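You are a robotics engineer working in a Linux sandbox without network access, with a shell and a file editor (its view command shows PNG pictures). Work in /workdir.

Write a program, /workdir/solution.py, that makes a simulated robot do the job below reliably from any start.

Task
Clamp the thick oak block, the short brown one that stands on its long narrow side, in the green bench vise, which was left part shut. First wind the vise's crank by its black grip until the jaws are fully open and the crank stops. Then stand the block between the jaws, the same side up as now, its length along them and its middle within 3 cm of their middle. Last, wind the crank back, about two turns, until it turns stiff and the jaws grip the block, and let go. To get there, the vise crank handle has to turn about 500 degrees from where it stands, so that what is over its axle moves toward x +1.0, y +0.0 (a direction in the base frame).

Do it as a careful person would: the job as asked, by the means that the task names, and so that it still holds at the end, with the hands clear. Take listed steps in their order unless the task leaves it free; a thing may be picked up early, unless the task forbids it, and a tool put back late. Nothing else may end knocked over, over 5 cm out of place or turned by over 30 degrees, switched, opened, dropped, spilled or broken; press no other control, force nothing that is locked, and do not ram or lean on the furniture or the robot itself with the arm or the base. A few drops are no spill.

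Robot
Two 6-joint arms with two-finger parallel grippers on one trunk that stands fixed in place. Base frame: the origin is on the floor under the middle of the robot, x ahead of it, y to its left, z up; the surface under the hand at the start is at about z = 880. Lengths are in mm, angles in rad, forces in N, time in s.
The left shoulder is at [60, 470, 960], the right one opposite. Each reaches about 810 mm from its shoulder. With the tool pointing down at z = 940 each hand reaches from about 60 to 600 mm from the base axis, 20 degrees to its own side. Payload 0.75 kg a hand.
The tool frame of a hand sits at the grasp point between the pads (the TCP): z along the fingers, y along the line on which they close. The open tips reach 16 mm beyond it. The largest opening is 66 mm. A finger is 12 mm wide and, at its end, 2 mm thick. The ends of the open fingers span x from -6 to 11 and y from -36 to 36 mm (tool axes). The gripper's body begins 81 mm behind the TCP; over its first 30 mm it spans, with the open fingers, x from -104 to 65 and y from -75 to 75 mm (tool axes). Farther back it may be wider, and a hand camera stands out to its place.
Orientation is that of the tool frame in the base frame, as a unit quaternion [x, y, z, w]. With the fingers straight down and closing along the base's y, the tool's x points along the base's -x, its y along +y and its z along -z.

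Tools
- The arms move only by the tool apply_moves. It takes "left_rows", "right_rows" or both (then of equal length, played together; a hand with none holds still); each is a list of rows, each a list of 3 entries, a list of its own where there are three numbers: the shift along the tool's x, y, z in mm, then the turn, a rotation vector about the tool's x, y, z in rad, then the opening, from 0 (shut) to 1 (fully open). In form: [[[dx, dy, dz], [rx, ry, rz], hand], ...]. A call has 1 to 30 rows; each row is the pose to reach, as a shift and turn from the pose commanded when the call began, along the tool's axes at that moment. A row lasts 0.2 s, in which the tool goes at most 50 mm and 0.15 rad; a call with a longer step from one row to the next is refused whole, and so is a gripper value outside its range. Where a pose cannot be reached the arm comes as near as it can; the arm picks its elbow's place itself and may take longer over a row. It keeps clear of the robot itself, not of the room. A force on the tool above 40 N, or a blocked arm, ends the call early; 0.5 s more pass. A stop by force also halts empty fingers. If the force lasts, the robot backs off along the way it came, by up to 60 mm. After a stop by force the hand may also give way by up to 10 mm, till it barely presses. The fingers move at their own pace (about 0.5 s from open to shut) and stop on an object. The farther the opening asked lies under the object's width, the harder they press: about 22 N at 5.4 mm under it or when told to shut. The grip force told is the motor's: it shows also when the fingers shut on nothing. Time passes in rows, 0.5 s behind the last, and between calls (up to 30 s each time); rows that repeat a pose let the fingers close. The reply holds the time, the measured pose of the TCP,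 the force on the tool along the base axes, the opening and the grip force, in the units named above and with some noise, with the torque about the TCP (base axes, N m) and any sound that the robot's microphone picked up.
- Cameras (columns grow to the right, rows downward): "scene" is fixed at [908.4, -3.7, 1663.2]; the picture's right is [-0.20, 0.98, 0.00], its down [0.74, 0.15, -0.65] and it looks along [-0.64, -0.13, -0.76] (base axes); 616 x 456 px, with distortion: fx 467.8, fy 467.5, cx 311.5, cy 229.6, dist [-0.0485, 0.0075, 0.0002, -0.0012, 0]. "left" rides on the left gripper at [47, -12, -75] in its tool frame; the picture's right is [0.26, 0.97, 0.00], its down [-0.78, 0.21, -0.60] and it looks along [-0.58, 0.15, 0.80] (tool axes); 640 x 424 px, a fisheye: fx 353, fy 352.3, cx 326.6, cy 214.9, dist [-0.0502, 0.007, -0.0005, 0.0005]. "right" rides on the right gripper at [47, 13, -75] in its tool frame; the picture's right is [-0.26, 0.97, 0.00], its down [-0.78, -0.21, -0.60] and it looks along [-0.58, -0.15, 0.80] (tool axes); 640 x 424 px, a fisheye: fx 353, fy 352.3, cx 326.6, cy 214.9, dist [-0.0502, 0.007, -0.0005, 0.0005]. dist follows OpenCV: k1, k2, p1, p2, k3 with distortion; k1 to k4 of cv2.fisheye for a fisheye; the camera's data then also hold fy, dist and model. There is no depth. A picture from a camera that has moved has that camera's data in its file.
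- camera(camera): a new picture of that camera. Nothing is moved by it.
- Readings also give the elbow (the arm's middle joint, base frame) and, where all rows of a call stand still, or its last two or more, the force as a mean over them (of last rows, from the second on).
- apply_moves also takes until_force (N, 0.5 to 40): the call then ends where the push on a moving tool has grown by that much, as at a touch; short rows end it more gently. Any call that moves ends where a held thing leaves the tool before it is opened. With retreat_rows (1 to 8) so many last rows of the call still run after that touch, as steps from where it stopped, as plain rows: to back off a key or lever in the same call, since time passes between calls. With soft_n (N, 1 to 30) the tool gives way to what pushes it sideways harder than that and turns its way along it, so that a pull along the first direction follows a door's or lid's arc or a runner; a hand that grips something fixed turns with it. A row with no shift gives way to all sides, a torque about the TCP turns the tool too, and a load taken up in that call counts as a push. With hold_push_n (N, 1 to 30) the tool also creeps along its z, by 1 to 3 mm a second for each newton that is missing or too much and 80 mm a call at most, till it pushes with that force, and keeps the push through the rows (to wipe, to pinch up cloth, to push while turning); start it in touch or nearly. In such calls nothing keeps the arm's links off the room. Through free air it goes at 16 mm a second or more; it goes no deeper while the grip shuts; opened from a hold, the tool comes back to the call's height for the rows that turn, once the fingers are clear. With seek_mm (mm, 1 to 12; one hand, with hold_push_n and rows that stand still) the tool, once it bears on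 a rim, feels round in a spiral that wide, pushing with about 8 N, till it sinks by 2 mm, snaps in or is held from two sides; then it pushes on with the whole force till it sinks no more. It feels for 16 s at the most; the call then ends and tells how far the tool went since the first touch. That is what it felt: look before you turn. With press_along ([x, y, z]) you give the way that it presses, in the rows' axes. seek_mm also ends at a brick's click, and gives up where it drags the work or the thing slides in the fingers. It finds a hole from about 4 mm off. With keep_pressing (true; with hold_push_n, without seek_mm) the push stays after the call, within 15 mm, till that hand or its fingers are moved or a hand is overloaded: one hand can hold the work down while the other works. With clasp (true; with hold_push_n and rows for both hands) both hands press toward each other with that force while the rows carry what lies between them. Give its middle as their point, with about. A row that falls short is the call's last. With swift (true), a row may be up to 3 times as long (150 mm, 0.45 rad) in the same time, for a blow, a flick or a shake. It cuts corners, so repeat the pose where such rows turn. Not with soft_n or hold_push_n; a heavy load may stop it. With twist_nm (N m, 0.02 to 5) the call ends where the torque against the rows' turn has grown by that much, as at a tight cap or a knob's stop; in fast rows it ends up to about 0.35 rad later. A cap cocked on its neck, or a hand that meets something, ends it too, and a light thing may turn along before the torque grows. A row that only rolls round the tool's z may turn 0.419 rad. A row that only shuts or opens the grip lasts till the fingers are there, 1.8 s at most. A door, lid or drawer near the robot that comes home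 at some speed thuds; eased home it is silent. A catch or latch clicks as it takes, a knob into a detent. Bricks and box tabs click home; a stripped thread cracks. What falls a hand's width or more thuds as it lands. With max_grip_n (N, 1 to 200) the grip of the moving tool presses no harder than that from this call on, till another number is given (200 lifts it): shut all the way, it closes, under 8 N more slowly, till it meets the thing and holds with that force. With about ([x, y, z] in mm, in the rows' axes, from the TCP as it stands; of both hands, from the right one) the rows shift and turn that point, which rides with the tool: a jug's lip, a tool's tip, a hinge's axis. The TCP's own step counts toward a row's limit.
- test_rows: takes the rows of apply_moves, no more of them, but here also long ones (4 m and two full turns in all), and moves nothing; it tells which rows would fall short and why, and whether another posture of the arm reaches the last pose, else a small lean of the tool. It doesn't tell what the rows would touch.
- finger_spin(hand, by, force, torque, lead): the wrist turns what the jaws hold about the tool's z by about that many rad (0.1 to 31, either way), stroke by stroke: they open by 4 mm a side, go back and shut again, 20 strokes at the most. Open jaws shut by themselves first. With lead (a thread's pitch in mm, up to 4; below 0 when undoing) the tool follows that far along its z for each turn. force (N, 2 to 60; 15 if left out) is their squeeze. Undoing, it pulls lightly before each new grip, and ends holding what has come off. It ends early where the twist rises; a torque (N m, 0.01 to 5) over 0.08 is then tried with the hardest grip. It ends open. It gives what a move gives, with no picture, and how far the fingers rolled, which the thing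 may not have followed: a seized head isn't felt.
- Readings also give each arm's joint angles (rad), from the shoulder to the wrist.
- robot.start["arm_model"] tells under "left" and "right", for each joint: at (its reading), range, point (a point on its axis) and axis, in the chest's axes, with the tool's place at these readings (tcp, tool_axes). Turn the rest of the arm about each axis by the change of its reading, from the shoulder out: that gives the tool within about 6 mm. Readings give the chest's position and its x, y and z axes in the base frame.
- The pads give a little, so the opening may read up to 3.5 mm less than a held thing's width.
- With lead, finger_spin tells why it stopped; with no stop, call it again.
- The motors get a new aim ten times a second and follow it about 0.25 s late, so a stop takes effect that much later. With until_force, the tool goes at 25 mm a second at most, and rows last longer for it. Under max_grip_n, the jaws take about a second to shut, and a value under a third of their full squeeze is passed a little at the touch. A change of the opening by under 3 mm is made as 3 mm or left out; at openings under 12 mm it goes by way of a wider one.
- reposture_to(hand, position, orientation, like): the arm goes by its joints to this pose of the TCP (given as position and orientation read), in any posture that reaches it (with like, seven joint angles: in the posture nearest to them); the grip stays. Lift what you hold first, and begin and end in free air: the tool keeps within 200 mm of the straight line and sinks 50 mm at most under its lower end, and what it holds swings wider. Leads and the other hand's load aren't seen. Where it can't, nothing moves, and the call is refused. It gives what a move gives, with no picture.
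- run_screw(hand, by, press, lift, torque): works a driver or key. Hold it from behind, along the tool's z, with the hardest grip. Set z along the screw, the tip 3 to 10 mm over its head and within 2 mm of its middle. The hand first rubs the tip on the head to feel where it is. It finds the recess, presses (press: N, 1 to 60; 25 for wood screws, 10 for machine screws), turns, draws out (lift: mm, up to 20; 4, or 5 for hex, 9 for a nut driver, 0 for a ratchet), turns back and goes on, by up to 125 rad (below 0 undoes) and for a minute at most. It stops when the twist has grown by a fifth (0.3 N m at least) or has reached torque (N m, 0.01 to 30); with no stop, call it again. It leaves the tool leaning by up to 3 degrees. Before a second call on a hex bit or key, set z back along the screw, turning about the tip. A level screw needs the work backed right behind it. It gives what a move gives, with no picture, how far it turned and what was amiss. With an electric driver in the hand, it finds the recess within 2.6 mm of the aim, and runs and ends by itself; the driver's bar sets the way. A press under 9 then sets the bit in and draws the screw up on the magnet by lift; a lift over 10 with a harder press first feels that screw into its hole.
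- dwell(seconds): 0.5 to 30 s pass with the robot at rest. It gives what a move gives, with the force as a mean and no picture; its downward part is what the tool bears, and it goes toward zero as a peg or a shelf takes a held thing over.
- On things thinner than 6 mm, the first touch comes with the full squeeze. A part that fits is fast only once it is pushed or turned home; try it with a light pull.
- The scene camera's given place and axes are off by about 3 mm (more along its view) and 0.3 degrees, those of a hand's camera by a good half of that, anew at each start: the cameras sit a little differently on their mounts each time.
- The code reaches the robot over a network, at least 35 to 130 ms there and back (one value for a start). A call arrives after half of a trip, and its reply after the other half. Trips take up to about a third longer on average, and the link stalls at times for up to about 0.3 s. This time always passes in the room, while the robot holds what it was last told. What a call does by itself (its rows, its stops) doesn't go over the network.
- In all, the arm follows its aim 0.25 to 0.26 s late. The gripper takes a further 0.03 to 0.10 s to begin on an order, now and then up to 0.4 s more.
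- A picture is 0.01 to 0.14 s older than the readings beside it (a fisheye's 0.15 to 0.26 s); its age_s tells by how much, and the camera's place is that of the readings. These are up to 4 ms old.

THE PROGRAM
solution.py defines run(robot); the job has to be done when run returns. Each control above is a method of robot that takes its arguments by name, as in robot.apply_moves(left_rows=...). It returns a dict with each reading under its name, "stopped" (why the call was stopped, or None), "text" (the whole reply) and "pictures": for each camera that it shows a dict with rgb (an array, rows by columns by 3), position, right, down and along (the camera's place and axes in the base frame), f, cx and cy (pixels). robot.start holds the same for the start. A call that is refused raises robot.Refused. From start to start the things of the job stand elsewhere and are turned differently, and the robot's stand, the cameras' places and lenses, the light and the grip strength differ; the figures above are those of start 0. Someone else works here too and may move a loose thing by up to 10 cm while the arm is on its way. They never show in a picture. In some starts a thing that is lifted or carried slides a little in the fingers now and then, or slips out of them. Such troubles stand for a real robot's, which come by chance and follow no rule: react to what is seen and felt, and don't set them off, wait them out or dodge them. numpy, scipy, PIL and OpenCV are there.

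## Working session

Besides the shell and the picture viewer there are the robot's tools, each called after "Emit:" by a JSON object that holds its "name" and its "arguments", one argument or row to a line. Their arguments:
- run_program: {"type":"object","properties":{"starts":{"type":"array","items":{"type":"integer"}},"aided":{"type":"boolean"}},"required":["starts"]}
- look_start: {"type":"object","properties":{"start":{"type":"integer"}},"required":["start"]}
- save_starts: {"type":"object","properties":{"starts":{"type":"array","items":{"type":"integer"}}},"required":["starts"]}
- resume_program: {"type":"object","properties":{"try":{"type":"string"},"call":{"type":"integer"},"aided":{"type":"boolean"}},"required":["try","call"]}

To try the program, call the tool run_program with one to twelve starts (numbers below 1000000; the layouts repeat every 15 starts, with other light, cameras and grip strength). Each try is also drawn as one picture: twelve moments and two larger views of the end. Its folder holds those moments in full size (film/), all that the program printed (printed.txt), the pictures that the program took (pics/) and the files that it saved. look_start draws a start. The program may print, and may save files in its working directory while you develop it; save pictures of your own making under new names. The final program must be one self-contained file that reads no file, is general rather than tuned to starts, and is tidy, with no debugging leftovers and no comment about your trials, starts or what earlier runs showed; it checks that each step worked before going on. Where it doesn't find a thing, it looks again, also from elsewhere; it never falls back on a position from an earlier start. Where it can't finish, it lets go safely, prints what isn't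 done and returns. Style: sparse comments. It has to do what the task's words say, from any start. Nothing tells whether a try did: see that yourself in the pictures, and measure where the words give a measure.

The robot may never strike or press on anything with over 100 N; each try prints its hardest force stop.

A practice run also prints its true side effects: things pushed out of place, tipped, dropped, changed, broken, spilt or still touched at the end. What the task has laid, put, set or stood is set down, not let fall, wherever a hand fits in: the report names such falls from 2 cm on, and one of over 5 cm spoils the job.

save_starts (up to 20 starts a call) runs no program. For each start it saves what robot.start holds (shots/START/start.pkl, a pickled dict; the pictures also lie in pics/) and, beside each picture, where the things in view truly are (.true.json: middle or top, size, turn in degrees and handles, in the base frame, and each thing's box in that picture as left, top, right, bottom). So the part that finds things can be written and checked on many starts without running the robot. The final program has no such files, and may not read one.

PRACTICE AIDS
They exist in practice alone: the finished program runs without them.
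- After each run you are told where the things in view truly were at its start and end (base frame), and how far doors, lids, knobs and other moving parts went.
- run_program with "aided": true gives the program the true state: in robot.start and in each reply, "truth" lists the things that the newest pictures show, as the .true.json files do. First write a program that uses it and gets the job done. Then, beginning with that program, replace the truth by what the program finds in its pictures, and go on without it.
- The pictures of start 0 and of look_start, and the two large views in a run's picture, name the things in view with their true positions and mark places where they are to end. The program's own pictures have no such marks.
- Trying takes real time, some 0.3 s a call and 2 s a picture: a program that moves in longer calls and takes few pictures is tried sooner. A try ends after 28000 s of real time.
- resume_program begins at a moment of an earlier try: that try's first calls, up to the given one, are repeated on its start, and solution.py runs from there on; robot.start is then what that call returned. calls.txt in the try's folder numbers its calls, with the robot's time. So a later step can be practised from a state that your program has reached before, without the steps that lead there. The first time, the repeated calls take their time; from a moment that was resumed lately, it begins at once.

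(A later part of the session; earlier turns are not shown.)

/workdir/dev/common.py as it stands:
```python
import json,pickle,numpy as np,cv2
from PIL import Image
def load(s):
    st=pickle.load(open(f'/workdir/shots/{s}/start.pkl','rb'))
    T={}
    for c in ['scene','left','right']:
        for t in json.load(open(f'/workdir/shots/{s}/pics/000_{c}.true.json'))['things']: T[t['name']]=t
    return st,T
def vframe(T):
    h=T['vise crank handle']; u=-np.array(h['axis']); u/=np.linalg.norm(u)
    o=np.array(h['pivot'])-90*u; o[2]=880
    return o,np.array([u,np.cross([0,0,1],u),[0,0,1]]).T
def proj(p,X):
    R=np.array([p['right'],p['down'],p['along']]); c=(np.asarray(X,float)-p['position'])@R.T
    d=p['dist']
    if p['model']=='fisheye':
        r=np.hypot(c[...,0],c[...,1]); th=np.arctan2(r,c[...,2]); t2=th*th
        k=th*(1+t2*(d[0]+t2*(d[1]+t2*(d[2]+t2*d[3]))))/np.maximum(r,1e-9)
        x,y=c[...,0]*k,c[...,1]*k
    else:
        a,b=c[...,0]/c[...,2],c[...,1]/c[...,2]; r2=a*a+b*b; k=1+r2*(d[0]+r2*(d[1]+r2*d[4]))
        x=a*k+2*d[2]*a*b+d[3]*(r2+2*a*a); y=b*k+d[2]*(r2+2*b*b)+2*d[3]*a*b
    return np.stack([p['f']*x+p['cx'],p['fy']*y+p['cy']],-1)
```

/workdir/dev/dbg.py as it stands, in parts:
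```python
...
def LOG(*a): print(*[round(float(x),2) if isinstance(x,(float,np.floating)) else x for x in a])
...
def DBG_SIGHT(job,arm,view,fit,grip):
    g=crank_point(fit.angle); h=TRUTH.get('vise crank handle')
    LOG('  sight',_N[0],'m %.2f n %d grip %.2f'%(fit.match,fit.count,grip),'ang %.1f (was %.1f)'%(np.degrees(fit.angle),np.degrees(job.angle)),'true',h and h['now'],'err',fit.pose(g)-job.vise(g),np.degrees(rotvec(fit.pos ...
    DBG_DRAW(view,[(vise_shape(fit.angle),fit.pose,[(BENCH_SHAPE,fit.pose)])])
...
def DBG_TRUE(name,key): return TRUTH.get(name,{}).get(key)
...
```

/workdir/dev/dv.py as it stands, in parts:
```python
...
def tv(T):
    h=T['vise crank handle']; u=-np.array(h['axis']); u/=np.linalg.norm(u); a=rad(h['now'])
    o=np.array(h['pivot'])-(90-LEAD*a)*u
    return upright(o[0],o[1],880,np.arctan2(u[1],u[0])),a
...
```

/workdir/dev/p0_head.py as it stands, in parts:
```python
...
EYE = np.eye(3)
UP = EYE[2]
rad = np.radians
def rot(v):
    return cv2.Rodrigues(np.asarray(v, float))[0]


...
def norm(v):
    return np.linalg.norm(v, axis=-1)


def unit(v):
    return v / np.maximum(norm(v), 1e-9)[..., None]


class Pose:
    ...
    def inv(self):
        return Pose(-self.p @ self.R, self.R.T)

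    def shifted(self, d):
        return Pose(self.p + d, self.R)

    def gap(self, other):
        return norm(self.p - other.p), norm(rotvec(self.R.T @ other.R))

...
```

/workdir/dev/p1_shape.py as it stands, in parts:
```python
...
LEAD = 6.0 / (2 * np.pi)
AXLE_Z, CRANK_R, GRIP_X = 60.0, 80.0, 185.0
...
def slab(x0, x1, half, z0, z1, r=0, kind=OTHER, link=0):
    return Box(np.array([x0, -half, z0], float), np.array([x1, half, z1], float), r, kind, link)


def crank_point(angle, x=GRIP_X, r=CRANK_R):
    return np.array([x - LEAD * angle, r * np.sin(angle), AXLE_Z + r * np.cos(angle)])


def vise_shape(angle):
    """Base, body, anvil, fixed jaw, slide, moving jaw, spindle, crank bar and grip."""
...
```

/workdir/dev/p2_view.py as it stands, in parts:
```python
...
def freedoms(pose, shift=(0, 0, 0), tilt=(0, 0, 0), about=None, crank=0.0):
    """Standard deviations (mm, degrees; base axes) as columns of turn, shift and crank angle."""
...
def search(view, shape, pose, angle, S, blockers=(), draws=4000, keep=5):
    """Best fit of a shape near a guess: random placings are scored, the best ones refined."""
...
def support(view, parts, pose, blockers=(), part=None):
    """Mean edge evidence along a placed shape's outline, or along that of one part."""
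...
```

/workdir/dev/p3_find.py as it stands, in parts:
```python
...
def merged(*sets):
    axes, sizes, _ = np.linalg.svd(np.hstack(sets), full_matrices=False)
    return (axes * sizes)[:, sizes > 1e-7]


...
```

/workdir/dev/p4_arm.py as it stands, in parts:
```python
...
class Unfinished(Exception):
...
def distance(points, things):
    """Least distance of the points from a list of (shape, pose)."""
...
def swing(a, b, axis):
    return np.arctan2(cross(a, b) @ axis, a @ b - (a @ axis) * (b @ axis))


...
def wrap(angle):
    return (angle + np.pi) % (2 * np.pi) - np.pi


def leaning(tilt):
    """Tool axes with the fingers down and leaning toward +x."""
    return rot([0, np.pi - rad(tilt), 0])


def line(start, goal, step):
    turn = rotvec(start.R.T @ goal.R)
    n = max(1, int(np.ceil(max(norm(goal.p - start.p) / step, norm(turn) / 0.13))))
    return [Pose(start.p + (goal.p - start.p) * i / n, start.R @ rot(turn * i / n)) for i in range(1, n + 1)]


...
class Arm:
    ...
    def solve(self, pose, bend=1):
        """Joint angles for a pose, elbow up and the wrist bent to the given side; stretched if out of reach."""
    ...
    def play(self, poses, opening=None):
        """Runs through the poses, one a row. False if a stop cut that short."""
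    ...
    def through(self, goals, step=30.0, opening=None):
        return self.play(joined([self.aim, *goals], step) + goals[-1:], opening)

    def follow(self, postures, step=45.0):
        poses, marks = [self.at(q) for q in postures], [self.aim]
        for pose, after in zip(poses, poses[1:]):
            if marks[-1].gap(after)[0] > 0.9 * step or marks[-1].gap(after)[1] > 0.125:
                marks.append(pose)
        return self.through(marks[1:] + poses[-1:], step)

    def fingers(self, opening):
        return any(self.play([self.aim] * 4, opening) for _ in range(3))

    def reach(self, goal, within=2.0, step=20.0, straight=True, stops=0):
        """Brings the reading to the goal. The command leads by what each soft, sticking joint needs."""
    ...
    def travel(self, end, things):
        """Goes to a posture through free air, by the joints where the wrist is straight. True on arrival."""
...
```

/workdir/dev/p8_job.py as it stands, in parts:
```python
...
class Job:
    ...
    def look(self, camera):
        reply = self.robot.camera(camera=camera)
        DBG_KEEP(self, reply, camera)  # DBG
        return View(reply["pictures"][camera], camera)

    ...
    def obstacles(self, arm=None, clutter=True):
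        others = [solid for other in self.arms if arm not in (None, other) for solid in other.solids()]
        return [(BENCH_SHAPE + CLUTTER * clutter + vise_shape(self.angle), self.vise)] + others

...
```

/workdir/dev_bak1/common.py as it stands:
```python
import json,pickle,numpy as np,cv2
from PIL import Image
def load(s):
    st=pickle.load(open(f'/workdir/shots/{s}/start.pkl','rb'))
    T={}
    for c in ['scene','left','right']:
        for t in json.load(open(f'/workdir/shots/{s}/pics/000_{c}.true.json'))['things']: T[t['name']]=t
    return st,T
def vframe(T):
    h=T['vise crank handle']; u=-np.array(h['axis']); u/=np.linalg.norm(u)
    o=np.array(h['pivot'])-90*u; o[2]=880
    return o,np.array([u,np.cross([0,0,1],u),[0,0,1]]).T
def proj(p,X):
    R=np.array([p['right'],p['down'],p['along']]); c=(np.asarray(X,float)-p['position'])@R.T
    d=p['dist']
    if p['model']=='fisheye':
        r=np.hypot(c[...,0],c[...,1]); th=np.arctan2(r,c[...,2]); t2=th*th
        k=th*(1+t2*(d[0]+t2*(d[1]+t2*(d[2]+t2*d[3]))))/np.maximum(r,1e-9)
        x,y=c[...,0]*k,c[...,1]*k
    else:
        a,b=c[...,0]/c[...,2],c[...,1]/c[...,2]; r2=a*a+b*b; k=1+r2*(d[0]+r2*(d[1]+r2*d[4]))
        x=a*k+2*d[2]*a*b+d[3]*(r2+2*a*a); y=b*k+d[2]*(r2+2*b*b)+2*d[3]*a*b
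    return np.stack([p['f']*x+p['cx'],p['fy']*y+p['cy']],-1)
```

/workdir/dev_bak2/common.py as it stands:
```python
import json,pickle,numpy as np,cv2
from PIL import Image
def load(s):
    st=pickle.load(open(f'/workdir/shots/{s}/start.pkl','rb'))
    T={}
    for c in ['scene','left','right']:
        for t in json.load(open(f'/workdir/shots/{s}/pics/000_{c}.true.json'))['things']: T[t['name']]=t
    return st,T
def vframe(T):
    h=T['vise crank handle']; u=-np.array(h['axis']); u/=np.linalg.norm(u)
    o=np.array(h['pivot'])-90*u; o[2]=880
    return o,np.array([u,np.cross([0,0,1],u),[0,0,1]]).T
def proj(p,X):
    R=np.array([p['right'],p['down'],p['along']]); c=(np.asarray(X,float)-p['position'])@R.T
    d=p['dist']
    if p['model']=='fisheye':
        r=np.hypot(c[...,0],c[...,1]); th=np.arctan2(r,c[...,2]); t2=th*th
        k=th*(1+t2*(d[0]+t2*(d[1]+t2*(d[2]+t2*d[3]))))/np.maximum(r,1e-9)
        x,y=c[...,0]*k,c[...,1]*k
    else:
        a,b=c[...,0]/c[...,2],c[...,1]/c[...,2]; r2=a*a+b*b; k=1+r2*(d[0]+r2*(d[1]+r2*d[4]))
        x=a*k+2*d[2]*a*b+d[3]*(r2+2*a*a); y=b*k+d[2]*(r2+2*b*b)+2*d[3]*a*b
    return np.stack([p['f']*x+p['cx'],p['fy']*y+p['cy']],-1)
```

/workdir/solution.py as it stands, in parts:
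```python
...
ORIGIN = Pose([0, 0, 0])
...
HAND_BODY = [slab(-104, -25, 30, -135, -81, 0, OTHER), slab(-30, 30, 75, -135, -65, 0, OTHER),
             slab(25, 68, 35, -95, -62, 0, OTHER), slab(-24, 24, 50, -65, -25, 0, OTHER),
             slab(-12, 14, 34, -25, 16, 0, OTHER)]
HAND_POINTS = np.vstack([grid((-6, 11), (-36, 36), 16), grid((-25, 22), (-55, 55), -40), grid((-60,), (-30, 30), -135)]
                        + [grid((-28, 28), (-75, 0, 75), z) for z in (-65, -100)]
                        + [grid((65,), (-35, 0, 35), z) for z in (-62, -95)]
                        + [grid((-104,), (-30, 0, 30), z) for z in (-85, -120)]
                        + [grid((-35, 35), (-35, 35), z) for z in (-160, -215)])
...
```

```bash
cd /workdir/dev; cat > p5_crank.py <<'E'
# ---------------------------------------------------------------- the crank

STEP = rad(15)
TILTS = (20, 30, 40, 50, 60, 70, 80)
ROLLS = np.arange(-8, 9) * STEP
BACK = 27.0
BENCH_SHAPE = [slab(-1500, 95, 1500, -45, 0)]


def on_grip(angle, tilt, roll, back=0.0):
    """The tool on the crank's grip, or backed off along its fingers, in the vise's frame."""
    axes = rot([roll, 0, 0]) @ rot(UP * np.pi) @ leaning(tilt)
    return Pose(crank_point(angle) + axes[:, 2] * (np.array([0, 3, 3]) - back), axes)


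class Drift:
    """Maps true poses to readings, or back: the joints' errors shift the wrist and turn the hand about it."""

    def __init__(self, before=ORIGIN, after=ORIGIN):
        self.turn, self.shift = after.R @ before.R.T, after(WRIST) - before(WRIST)

    def __call__(self, pose):
        axes = self.turn @ pose.R
        return Pose(pose(WRIST) + self.shift - axes @ WRIST, axes)


class Crank:
    """Winds in strokes: the grip is fixed to its bar, so the hand rolls with it and then takes hold anew."""

    def __init__(self, job):
        self.job, self.stance = job, None
        self.to_reading = self.to_truth = Drift()
        self.arm = min(job.arms, key=lambda arm: norm(arm.shoulder - job.vise([400, 0, 0])))
        self.surveys = {bend: self.survey(bend) for bend in (1, -1)}
        worst = {bend: min(max(self.strokes(bend, a * STEP, way), default=[-9])[0] for a in range(24) for way in (1, -1))
                 for bend in self.surveys}
        self.bend = 1 if worst[1] > worst[-1] - 0.15 else -1
        LOG("crank arm", self.arm.side, worst)  # DBG

    def comfort(self, angle, pose, bend):
        """Margin and posture for a pose in the vise's frame, with the crank at this angle."""
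        arm, vise = self.arm, self.job.vise
        q = arm.solve(self.to_reading(vise * pose), bend)
        if arm.ease(q) < 0:
            return -1.0, q
        bar = np.array([crank_point(angle, 158, r) for r in range(-60, 89, 15)] + [crank_point(angle, 162, 0)])
        room = min(arm.room(q, []) - 8, distance(pose(HAND_POINTS), [(BENCH_SHAPE, ORIGIN)]) - 10,
                   distance(pose(HAND_POINTS[4:]), [(vise_shape(angle)[6:-1], ORIGIN)]) - 5,
                   distance(bar, [(HAND_BODY[:-1], pose)]) - 8)
        return min(arm.ease(q), room / 50), q

    def survey(self, bend):
        """Margin and posture of holding the grip, by tilt, crank angle and roll."""
        ease = np.zeros((len(TILTS), 24, len(ROLLS)))
        postures = np.zeros(ease.shape + (6,))
        for t, a, r in np.ndindex(ease.shape):
            ease[t, a, r], postures[t, a, r] = self.comfort(a * STEP, on_grip(a * STEP, TILTS[t], ROLLS[r]), bend)
            if ease[t, a, r] > 0:
                backed = self.comfort(a * STEP, on_grip(a * STEP, TILTS[t], ROLLS[r], BACK), bend)[0]
                ease[t, a, r] = min(ease[t, a, r], backed + 0.04)
        return ease, postures

    def strokes(self, bend, angle, way, wanted=8 * STEP):
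        """Yields the merit, stance (tilt and first roll) and length of each stroke that can follow."""
        ease, postures = self.surveys[bend]
        first = int(np.round(angle / STEP))
        for t, r in np.ndindex(len(TILTS), len(ROLLS)):
            last = t, first % 24, r
            least, elbow = ease[last], 1.8
            for n in range(1, min(8, r if way > 0 else len(ROLLS) - 1 - r) + 1):
                here = t, (first + way * n) % 24, r - way * n
                least, elbow = min(least, ease[here]), min(elbow, postures[here][2])
                if least < 0.06 or np.abs(postures[here] - postures[last]).max() > 0.7:
                    break
                last, length = here, n * STEP + way * (first * STEP - angle)
                merit = 1.5 * min(length / wanted, 1) + 4 * min(least, 0.3) + 0.8 * (elbow - 1.8)
                merit -= abs(TILTS[t] - 52) / 150 + abs(ROLLS[r]) / 50
                yield merit, (TILTS[t], ROLLS[r] + first * STEP - angle), length

    def plan(self, way, wanted, avoid, firm):
        """The best next stroke, unlike the stances to avoid. For a firm push a pad stands square to it."""
        options = []
        for merit, (tilt, roll), length in self.strokes(self.bend, self.job.angle, way, wanted):
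            merit -= sum(abs(tilt - t) < 15 and abs(roll - r) < 1.5 * STEP for t, r in avoid)
            options.append((merit - 0.8 * firm * np.sin(roll + self.job.angle) ** 2, (tilt, roll), length))
        if not options:
            raise Unfinished("the hand cannot follow the crank any further")
        return max(options)[1:]

    def sight(self, anywhere=False):
        """Finds the crank in the hand's own picture, which also tells the arm's error."""
        job, arm, view = self.job, self.arm, self.job.look(self.arm.side)
        expected = arm.pose * self.to_truth(arm.pose).inv() * job.vise
        guesses = [[(expected, 0.0, 1)], [(expected, 0.0, 2), (job.vise, 0.0, 1)]]
        guesses += [[(expected, wrap(k * np.pi / 6), 1) for k in range(1, 12)]] if anywhere else []
        fits = []
        for group in guesses:
            for pose, turn, doubt in group:
                S = merged(freedoms(pose, [7 * doubt] * 3, [3] * 3, arm.pose.p), freedoms(pose, crank=8))
                fits.append(search(view, vise_shape, pose, job.angle + turn, S, [(BENCH_SHAPE, pose)]))
            fit = max(fits, key=lambda fit: fit.score)
            grip = support(view, vise_shape(fit.angle), fit.pose, part=-1)
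            DBG_SIGHT(job, arm, view, fit, grip)  # DBG
            if fit.count > 60 and min(fit.match, grip) > (0.33 if len(fits) == 1 else 0.26):
                true, job.angle = job.vise * fit.pose.inv() * arm.pose, fit.angle
                self.to_reading, self.to_truth = Drift(true, arm.pose), Drift(arm.pose, true)
                return True
        return False

    def command(self, pose):
        return self.to_reading(self.job.vise * pose)

    def passable(self, path, margin=0.0):
        margins, postures = zip(*(self.comfort(self.job.angle, pose, self.bend) for pose in path))
        return min(margins) > margin and np.abs(np.diff(postures, axis=0)).max() < 0.7

    def standoff(self, stance):
        """A pose well clear of the crank from which the hand can go straight to the grip."""
        near = on_grip(self.job.angle, *stance, BACK)
        finger = -near.R[:, 2]
        options = (near.shifted(far * unit(way)) for far in (85, 60, 40, 25)
                   for way in (finger, finger + UP, finger + EYE[0], UP + EYE[0] / 2, UP))
        return next((pose for pose in options
                     if self.passable([near, *line(near, pose, 15.0)]) and self.passable([pose, pose], 0.12)), near)

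    def leave(self):
        if self.stance is not None:
            stance, self.stance = self.stance, None
            self.arm.fingers(1.0)
            for pose in on_grip(self.job.angle, *stance, BACK), self.standoff(stance):
                self.arm.reach(self.command(pose), 8, stops=1)

    def approach(self, stance):
        """Brings the open hand up to the grip and makes sure of where the grip is."""
        job, arm, before = self.job, self.arm, self.job.angle
        path = [on_grip(job.angle, *s, BACK) for s in np.linspace(self.stance or stance, stance, 16)]
        if self.stance is not None and self.passable(path):
            went = arm.through([self.command(pose) for pose in path], 15.0)
        else:
            self.leave()
            there = arm.travel(arm.solve(self.command(self.standoff(stance)), self.bend), job.obstacles(arm))
            if not there or not self.sight(anywhere=True) or abs(job.angle - before) > STEP:
                return False
            went = arm.reach(self.command(on_grip(job.angle, *stance, BACK)), 5)
        if went:
            self.stance = stance
        elif self.stance is not None:
            self.stance = min((self.stance, stance), key=lambda s: arm.pose.gap(self.command(on_grip(before, *s)))[1])
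        return went and self.sight() and abs(job.angle - before) < 2 * STEP

    def take(self, stance):
        if self.approach(stance) and self.arm.reach(self.command(on_grip(self.job.angle, *stance)), 2.5, 12.0):
            LOG("  take", np.degrees(self.job.angle), stance[0], np.degrees(stance[1]), "off", self.arm.pose.p - self.command(on_grip(self.job.angle, *stance)).p, self.arm.q)  # DBG
            if self.arm.fingers(0.0) and 13 < self.arm.width < 25:
                return True
        LOG("  TAKE FAILED", stance, self.arm.width)  # DBG
        self.leave()
        return False

    def hand(self):
        return self.job.vise.inv() * self.to_truth(self.arm.pose)

    def stroke(self, way, length, firm):
        """Turns the held crank and lets go. A firm stroke feels its way; True if the crank then stands."""
        job, arm, first, held = self.job, self.arm, self.job.angle, self.hand()

        def turned(by):
            turn = rot([-way * by, 0, 0])
            return self.command(Pose(UP * AXLE_Z - turn @ UP * AXLE_Z - [way * by * LEAD, 0, 0], turn) * held)

        def ahead(by):
            return unit(turned(by + 0.01).p - turned(by).p)

        sent, done, steps, stands = 0.0, 0.0, [], False
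        while (done if firm else sent) < length and not stands and arm.width > 12:
            start, sent = sent, sent + rad(3) if firm else min(sent + rad(40), length)
            if firm:
                near = min(sent, done + rad(6))
                poses = line(arm.aim, turned(near).shifted(ahead(done) * CRANK_R * (sent - near)), 10.0)
            else:
                poses = [turned(by) for by in np.linspace(start, sent, int((sent - start) / 0.08) + 2)[1:]]
            went = arm.play(poses + poses[-1:])
            steps.append(wrap(way * swing(held.p - UP * AXLE_Z, self.hand().p - UP * AXLE_Z, -EYE[0]) - done))
            done += steps[-1]
            LOG("    sent %.0f done %.1f lead %.1f" % tuple(np.degrees([first + way * sent, first + way * done, sent - done])), "push %.0f F %.0f" % (-arm.force @ ahead(done), norm(arm.force)), arm.force, arm.width, arm.pose.p - arm.aim.p, DBG_TRUE("vise crank handle", "now"))  # DBG
            stiff = firm and steps[-1] < rad(1.5) and norm(arm.force) > 33
            stands = not went or stiff or sent - done > rad(28)
        job.angle = first + way * done
        self.stance = self.stance[0], self.stance[1] - way * done
        arm.play(line(arm.aim, turned(done), 10.0))
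        arm.fingers(1.0)
        return stands

    def wind(self, way, due, doubt):
        """Winds until the crank stands against the hand: at the angle due, or twice within doubt short of it."""
        job, avoid, stood = self.job, [], np.inf
        for _ in range(45):
            left = way * (due - job.angle)
            if left < -np.pi / 2 or len(avoid) > 5:
                break
            firm = left < rad(50)
            wanted = max(left, 0) + rad(25) if firm else min(left - rad(25), 8 * STEP)
            stance, length = self.plan(way, wanted, avoid, firm)
            if not self.take(stance):
                avoid.append(stance)
            elif not self.stroke(way, length if firm else min(length, wanted), firm):
                avoid = []
            else:
                self.arm.reach(self.command(on_grip(job.angle, *self.stance, BACK)), 6)
                self.sight()
                left, again = way * (due - job.angle), abs(job.angle - stood) < rad(3)
                if firm and left < (doubt if again else 0):
                    self.leave()
                    return True
                avoid, stood = avoid * again + [stance], job.angle
        self.leave()
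        return False


E
sed -i 's/avoid \* again + \[stance\]/(avoid if again else []) + [stance]/' p5_crank.py
cat > t8.py <<'E'
from dv import *
class Rb: pass
for s in map(int,sys.argv[1:]):
    st,T=load(s); V,a=tv(T); rb=Rb(); rb.start=st; j=Job(rb); j.vise=V; t=time.time()
    c=Crank(j); print(s,c.arm.side,c.bend,'%.1fs'%(time.time()-t))
    for way,due in((-1,rad(3)),(1,rad(730))):
        out=[]; prev=None
        while way*(due-j.angle)>0:
            left=way*(due-j.angle); firm=left<rad(50); w=left+rad(25) if firm else min(left-rad(25),8*STEP); (t,r),l=c.plan(way,w,[],firm); l=l if firm else min(l,w)
            ok=prev is not None and c.passable([on_grip(j.angle,*x,BACK) for x in np.linspace(prev,(t,r),16)])
            so='' if ok else ' SO%s/%.0f'%('-' if prev is None else '%.0f'%norm(c.standoff(prev).p-on_grip(j.angle,*prev,BACK).p),norm(c.standoff((t,r)).p-on_grip(j.angle,t,r,BACK).p))
            m=[c.comfort(j.angle+way*x,on_grip(j.angle+way*x,t,r-way*x),c.bend) for x in np.linspace(0,l,9)]
            out.append('%.0f:t%d r%.0f l%.0f e%.2f q%.1f%s'%(np.degrees(j.angle),t,np.degrees(r),np.degrees(l),min(x[0] for x in m),min(x[1][2] for x in m),so)); j.angle+=way*l; prev=(t,r-way*l)
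        j.angle=0; print('  ',' | '.join(out))
E
OMP_NUM_THREADS=1 python3 t8.py 0 3 10 > a.txt & OMP_NUM_THREADS=1 python3 t8.py 1 14 12 > b.txt; wait; cat a.txt b.txt
```

```text
crank arm left {1: np.float64(2.0282782303715616), -1: np.float64(2.2484317255845037)}
0 left -1 6.2s
   500:t80 r-20 l120 e0.51 q1.8 SO-/85 | 380:t70 r-125 l120 e0.43 q1.5 | 260:t60 r-110 l120 e0.34 q1.7 | 140:t80 r-5 l110 e0.48 q1.8 | 30:t80 r-30 l60 e0.58 q1.6
   0:t80 r30 l120 e0.54 q1.7 SO-/85 | 120:t60 r30 l120 e0.34 q1.8 | 240:t70 r0 l120 e0.46 q1.5 | 360:t80 r30 l120 e0.54 q1.7 | 480:t60 r30 l120 e0.33 q1.8 | 600:t70 r-15 l105 e0.47 q1.6 | 705:t70 r0 l105 e0.31 q1.6
crank arm left {1: np.float64(1.1443005093505212), -1: np.float64(1.7835418878235438)}
3 left -1 5.2s
   500:t80 r-20 l120 e0.38 q1.4 SO-/85 | 380:t80 r-125 l110 e0.32 q1.1 | 270:t70 r-90 l120 e0.35 q1.3 | 150:t80 r-15 l120 e0.37 q1.5 | 30:t80 r-30 l60 e0.40 q1.2
   0:t80 r30 l120 e0.42 q1.3 SO-/85 | 120:t70 r30 l120 e0.30 q1.4 | 240:t70 r0 l120 e0.26 q1.1 | 360:t80 r30 l120 e0.41 q1.3 | 480:t70 r30 l120 e0.29 q1.3 | 600:t70 r-15 l105 e0.27 q1.1 | 705:t80 r15 l120 e0.31 q1.2
crank arm left {1: np.float64(1.829340881027877), -1: np.float64(2.184936226685387)}
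10 left -1 5.9s
   500:t70 r-125 l120 e0.36 q1.8 SO-/85 | 380:t60 r-125 l120 e0.31 q1.4 | 260:t60 r-110 l120 e0.44 q1.7 | 140:t70 r-110 l110 e0.44 q1.8 | 30:t80 r-30 l60 e0.65 q1.5
   0:t70 r0 l120 e0.39 q1.7 SO-/85 | 120:t60 r30 l120 e0.43 q1.8 | 240:t60 r0 l120 e0.34 q1.4 | 360:t70 r0 l120 e0.40 q1.6 | 480:t60 r30 l120 e0.42 q1.8 | 600:t60 r-15 l105 e0.35 q1.5 | 705:t70 r0 l120 e0.44 q1.5
crank arm left {1: np.float64(1.6508760405729377), -1: np.float64(1.724664295661425)}
1 left 1 6.1s
   500:t30 r-50 l120 e0.07 q2.4 SO-/85 | 380:t40 r-20 l120 e0.45 q2.3 | 260:t30 r-5 l95 e0.26 q2.4 | 165:t50 r15 l105 e0.11 q2.8 | 60:t50 r45 l32 e0.37 q2.7 | 28:t40 r-28 l118 e0.44 q2.4
   0:t30 r75 l120 e0.44 q2.3 SO-/85 | 120:t20 r90 l120 e0.10 q2.4 SO85/85 | 240:t40 r90 l120 e0.40 q2.4 | 360:t30 r75 l120 e0.44 q2.3 | 480:t20 r90 l120 e0.07 q2.4 SO85/85 | 600:t50 r120 l105 e0.30 q2.4 | 705:t40 r15 l105 e0.42 q2.3
crank arm left {1: np.float64(2.282135031768227), -1: np.float64(2.4653852926993216)}
14 left -1 6.4s
   500:t60 r-5 l110 e0.37 q2.6 SO-/60 | 390:t70 r-120 l120 e0.36 q2.6 SO85/85 | 270:t60 r-45 l120 e0.39 q2.6 | 150:t60 r-15 l120 e0.36 q2.6 | 30:t80 r-30 l120 e0.35 q2.6
   0:t70 r90 l120 e0.35 q2.6 SO-/85 | 120:t60 r45 l120 e0.38 q2.7 | 240:t70 r30 l120 e0.37 q2.6 | 360:t70 r90 l120 e0.37 q2.6 SO85/85 | 480:t60 r45 l120 e0.40 q2.7 | 600:t70 r0 l105 e0.37 q2.6 | 705:t80 r15 l60 e0.37 q2.7
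crank arm left {1: np.float64(1.4089636344385124), -1: np.float64(2.047265379200783)}
12 left -1 5.7s
   500:t70 r-125 l120 e0.37 q1.6 SO-/85 | 380:t70 r-125 l120 e0.42 q1.2 | 260:t60 r-110 l120 e0.34 q1.6 | 140:t70 r-125 l110 e0.37 q1.7 | 30:t80 r-30 l60 e0.57 q1.3
   0:t70 r0 l120 e0.38 q1.5 SO-/85 | 120:t60 r30 l120 e0.34 q1.6 | 240:t70 r0 l120 e0.39 q1.3 | 360:t70 r0 l120 e0.37 q1.5 | 480:t60 r30 l120 e0.32 q1.6 | 600:t70 r-15 l105 e0.42 q1.3 | 705:t70 r0 l120 e0.35 q1.4
```

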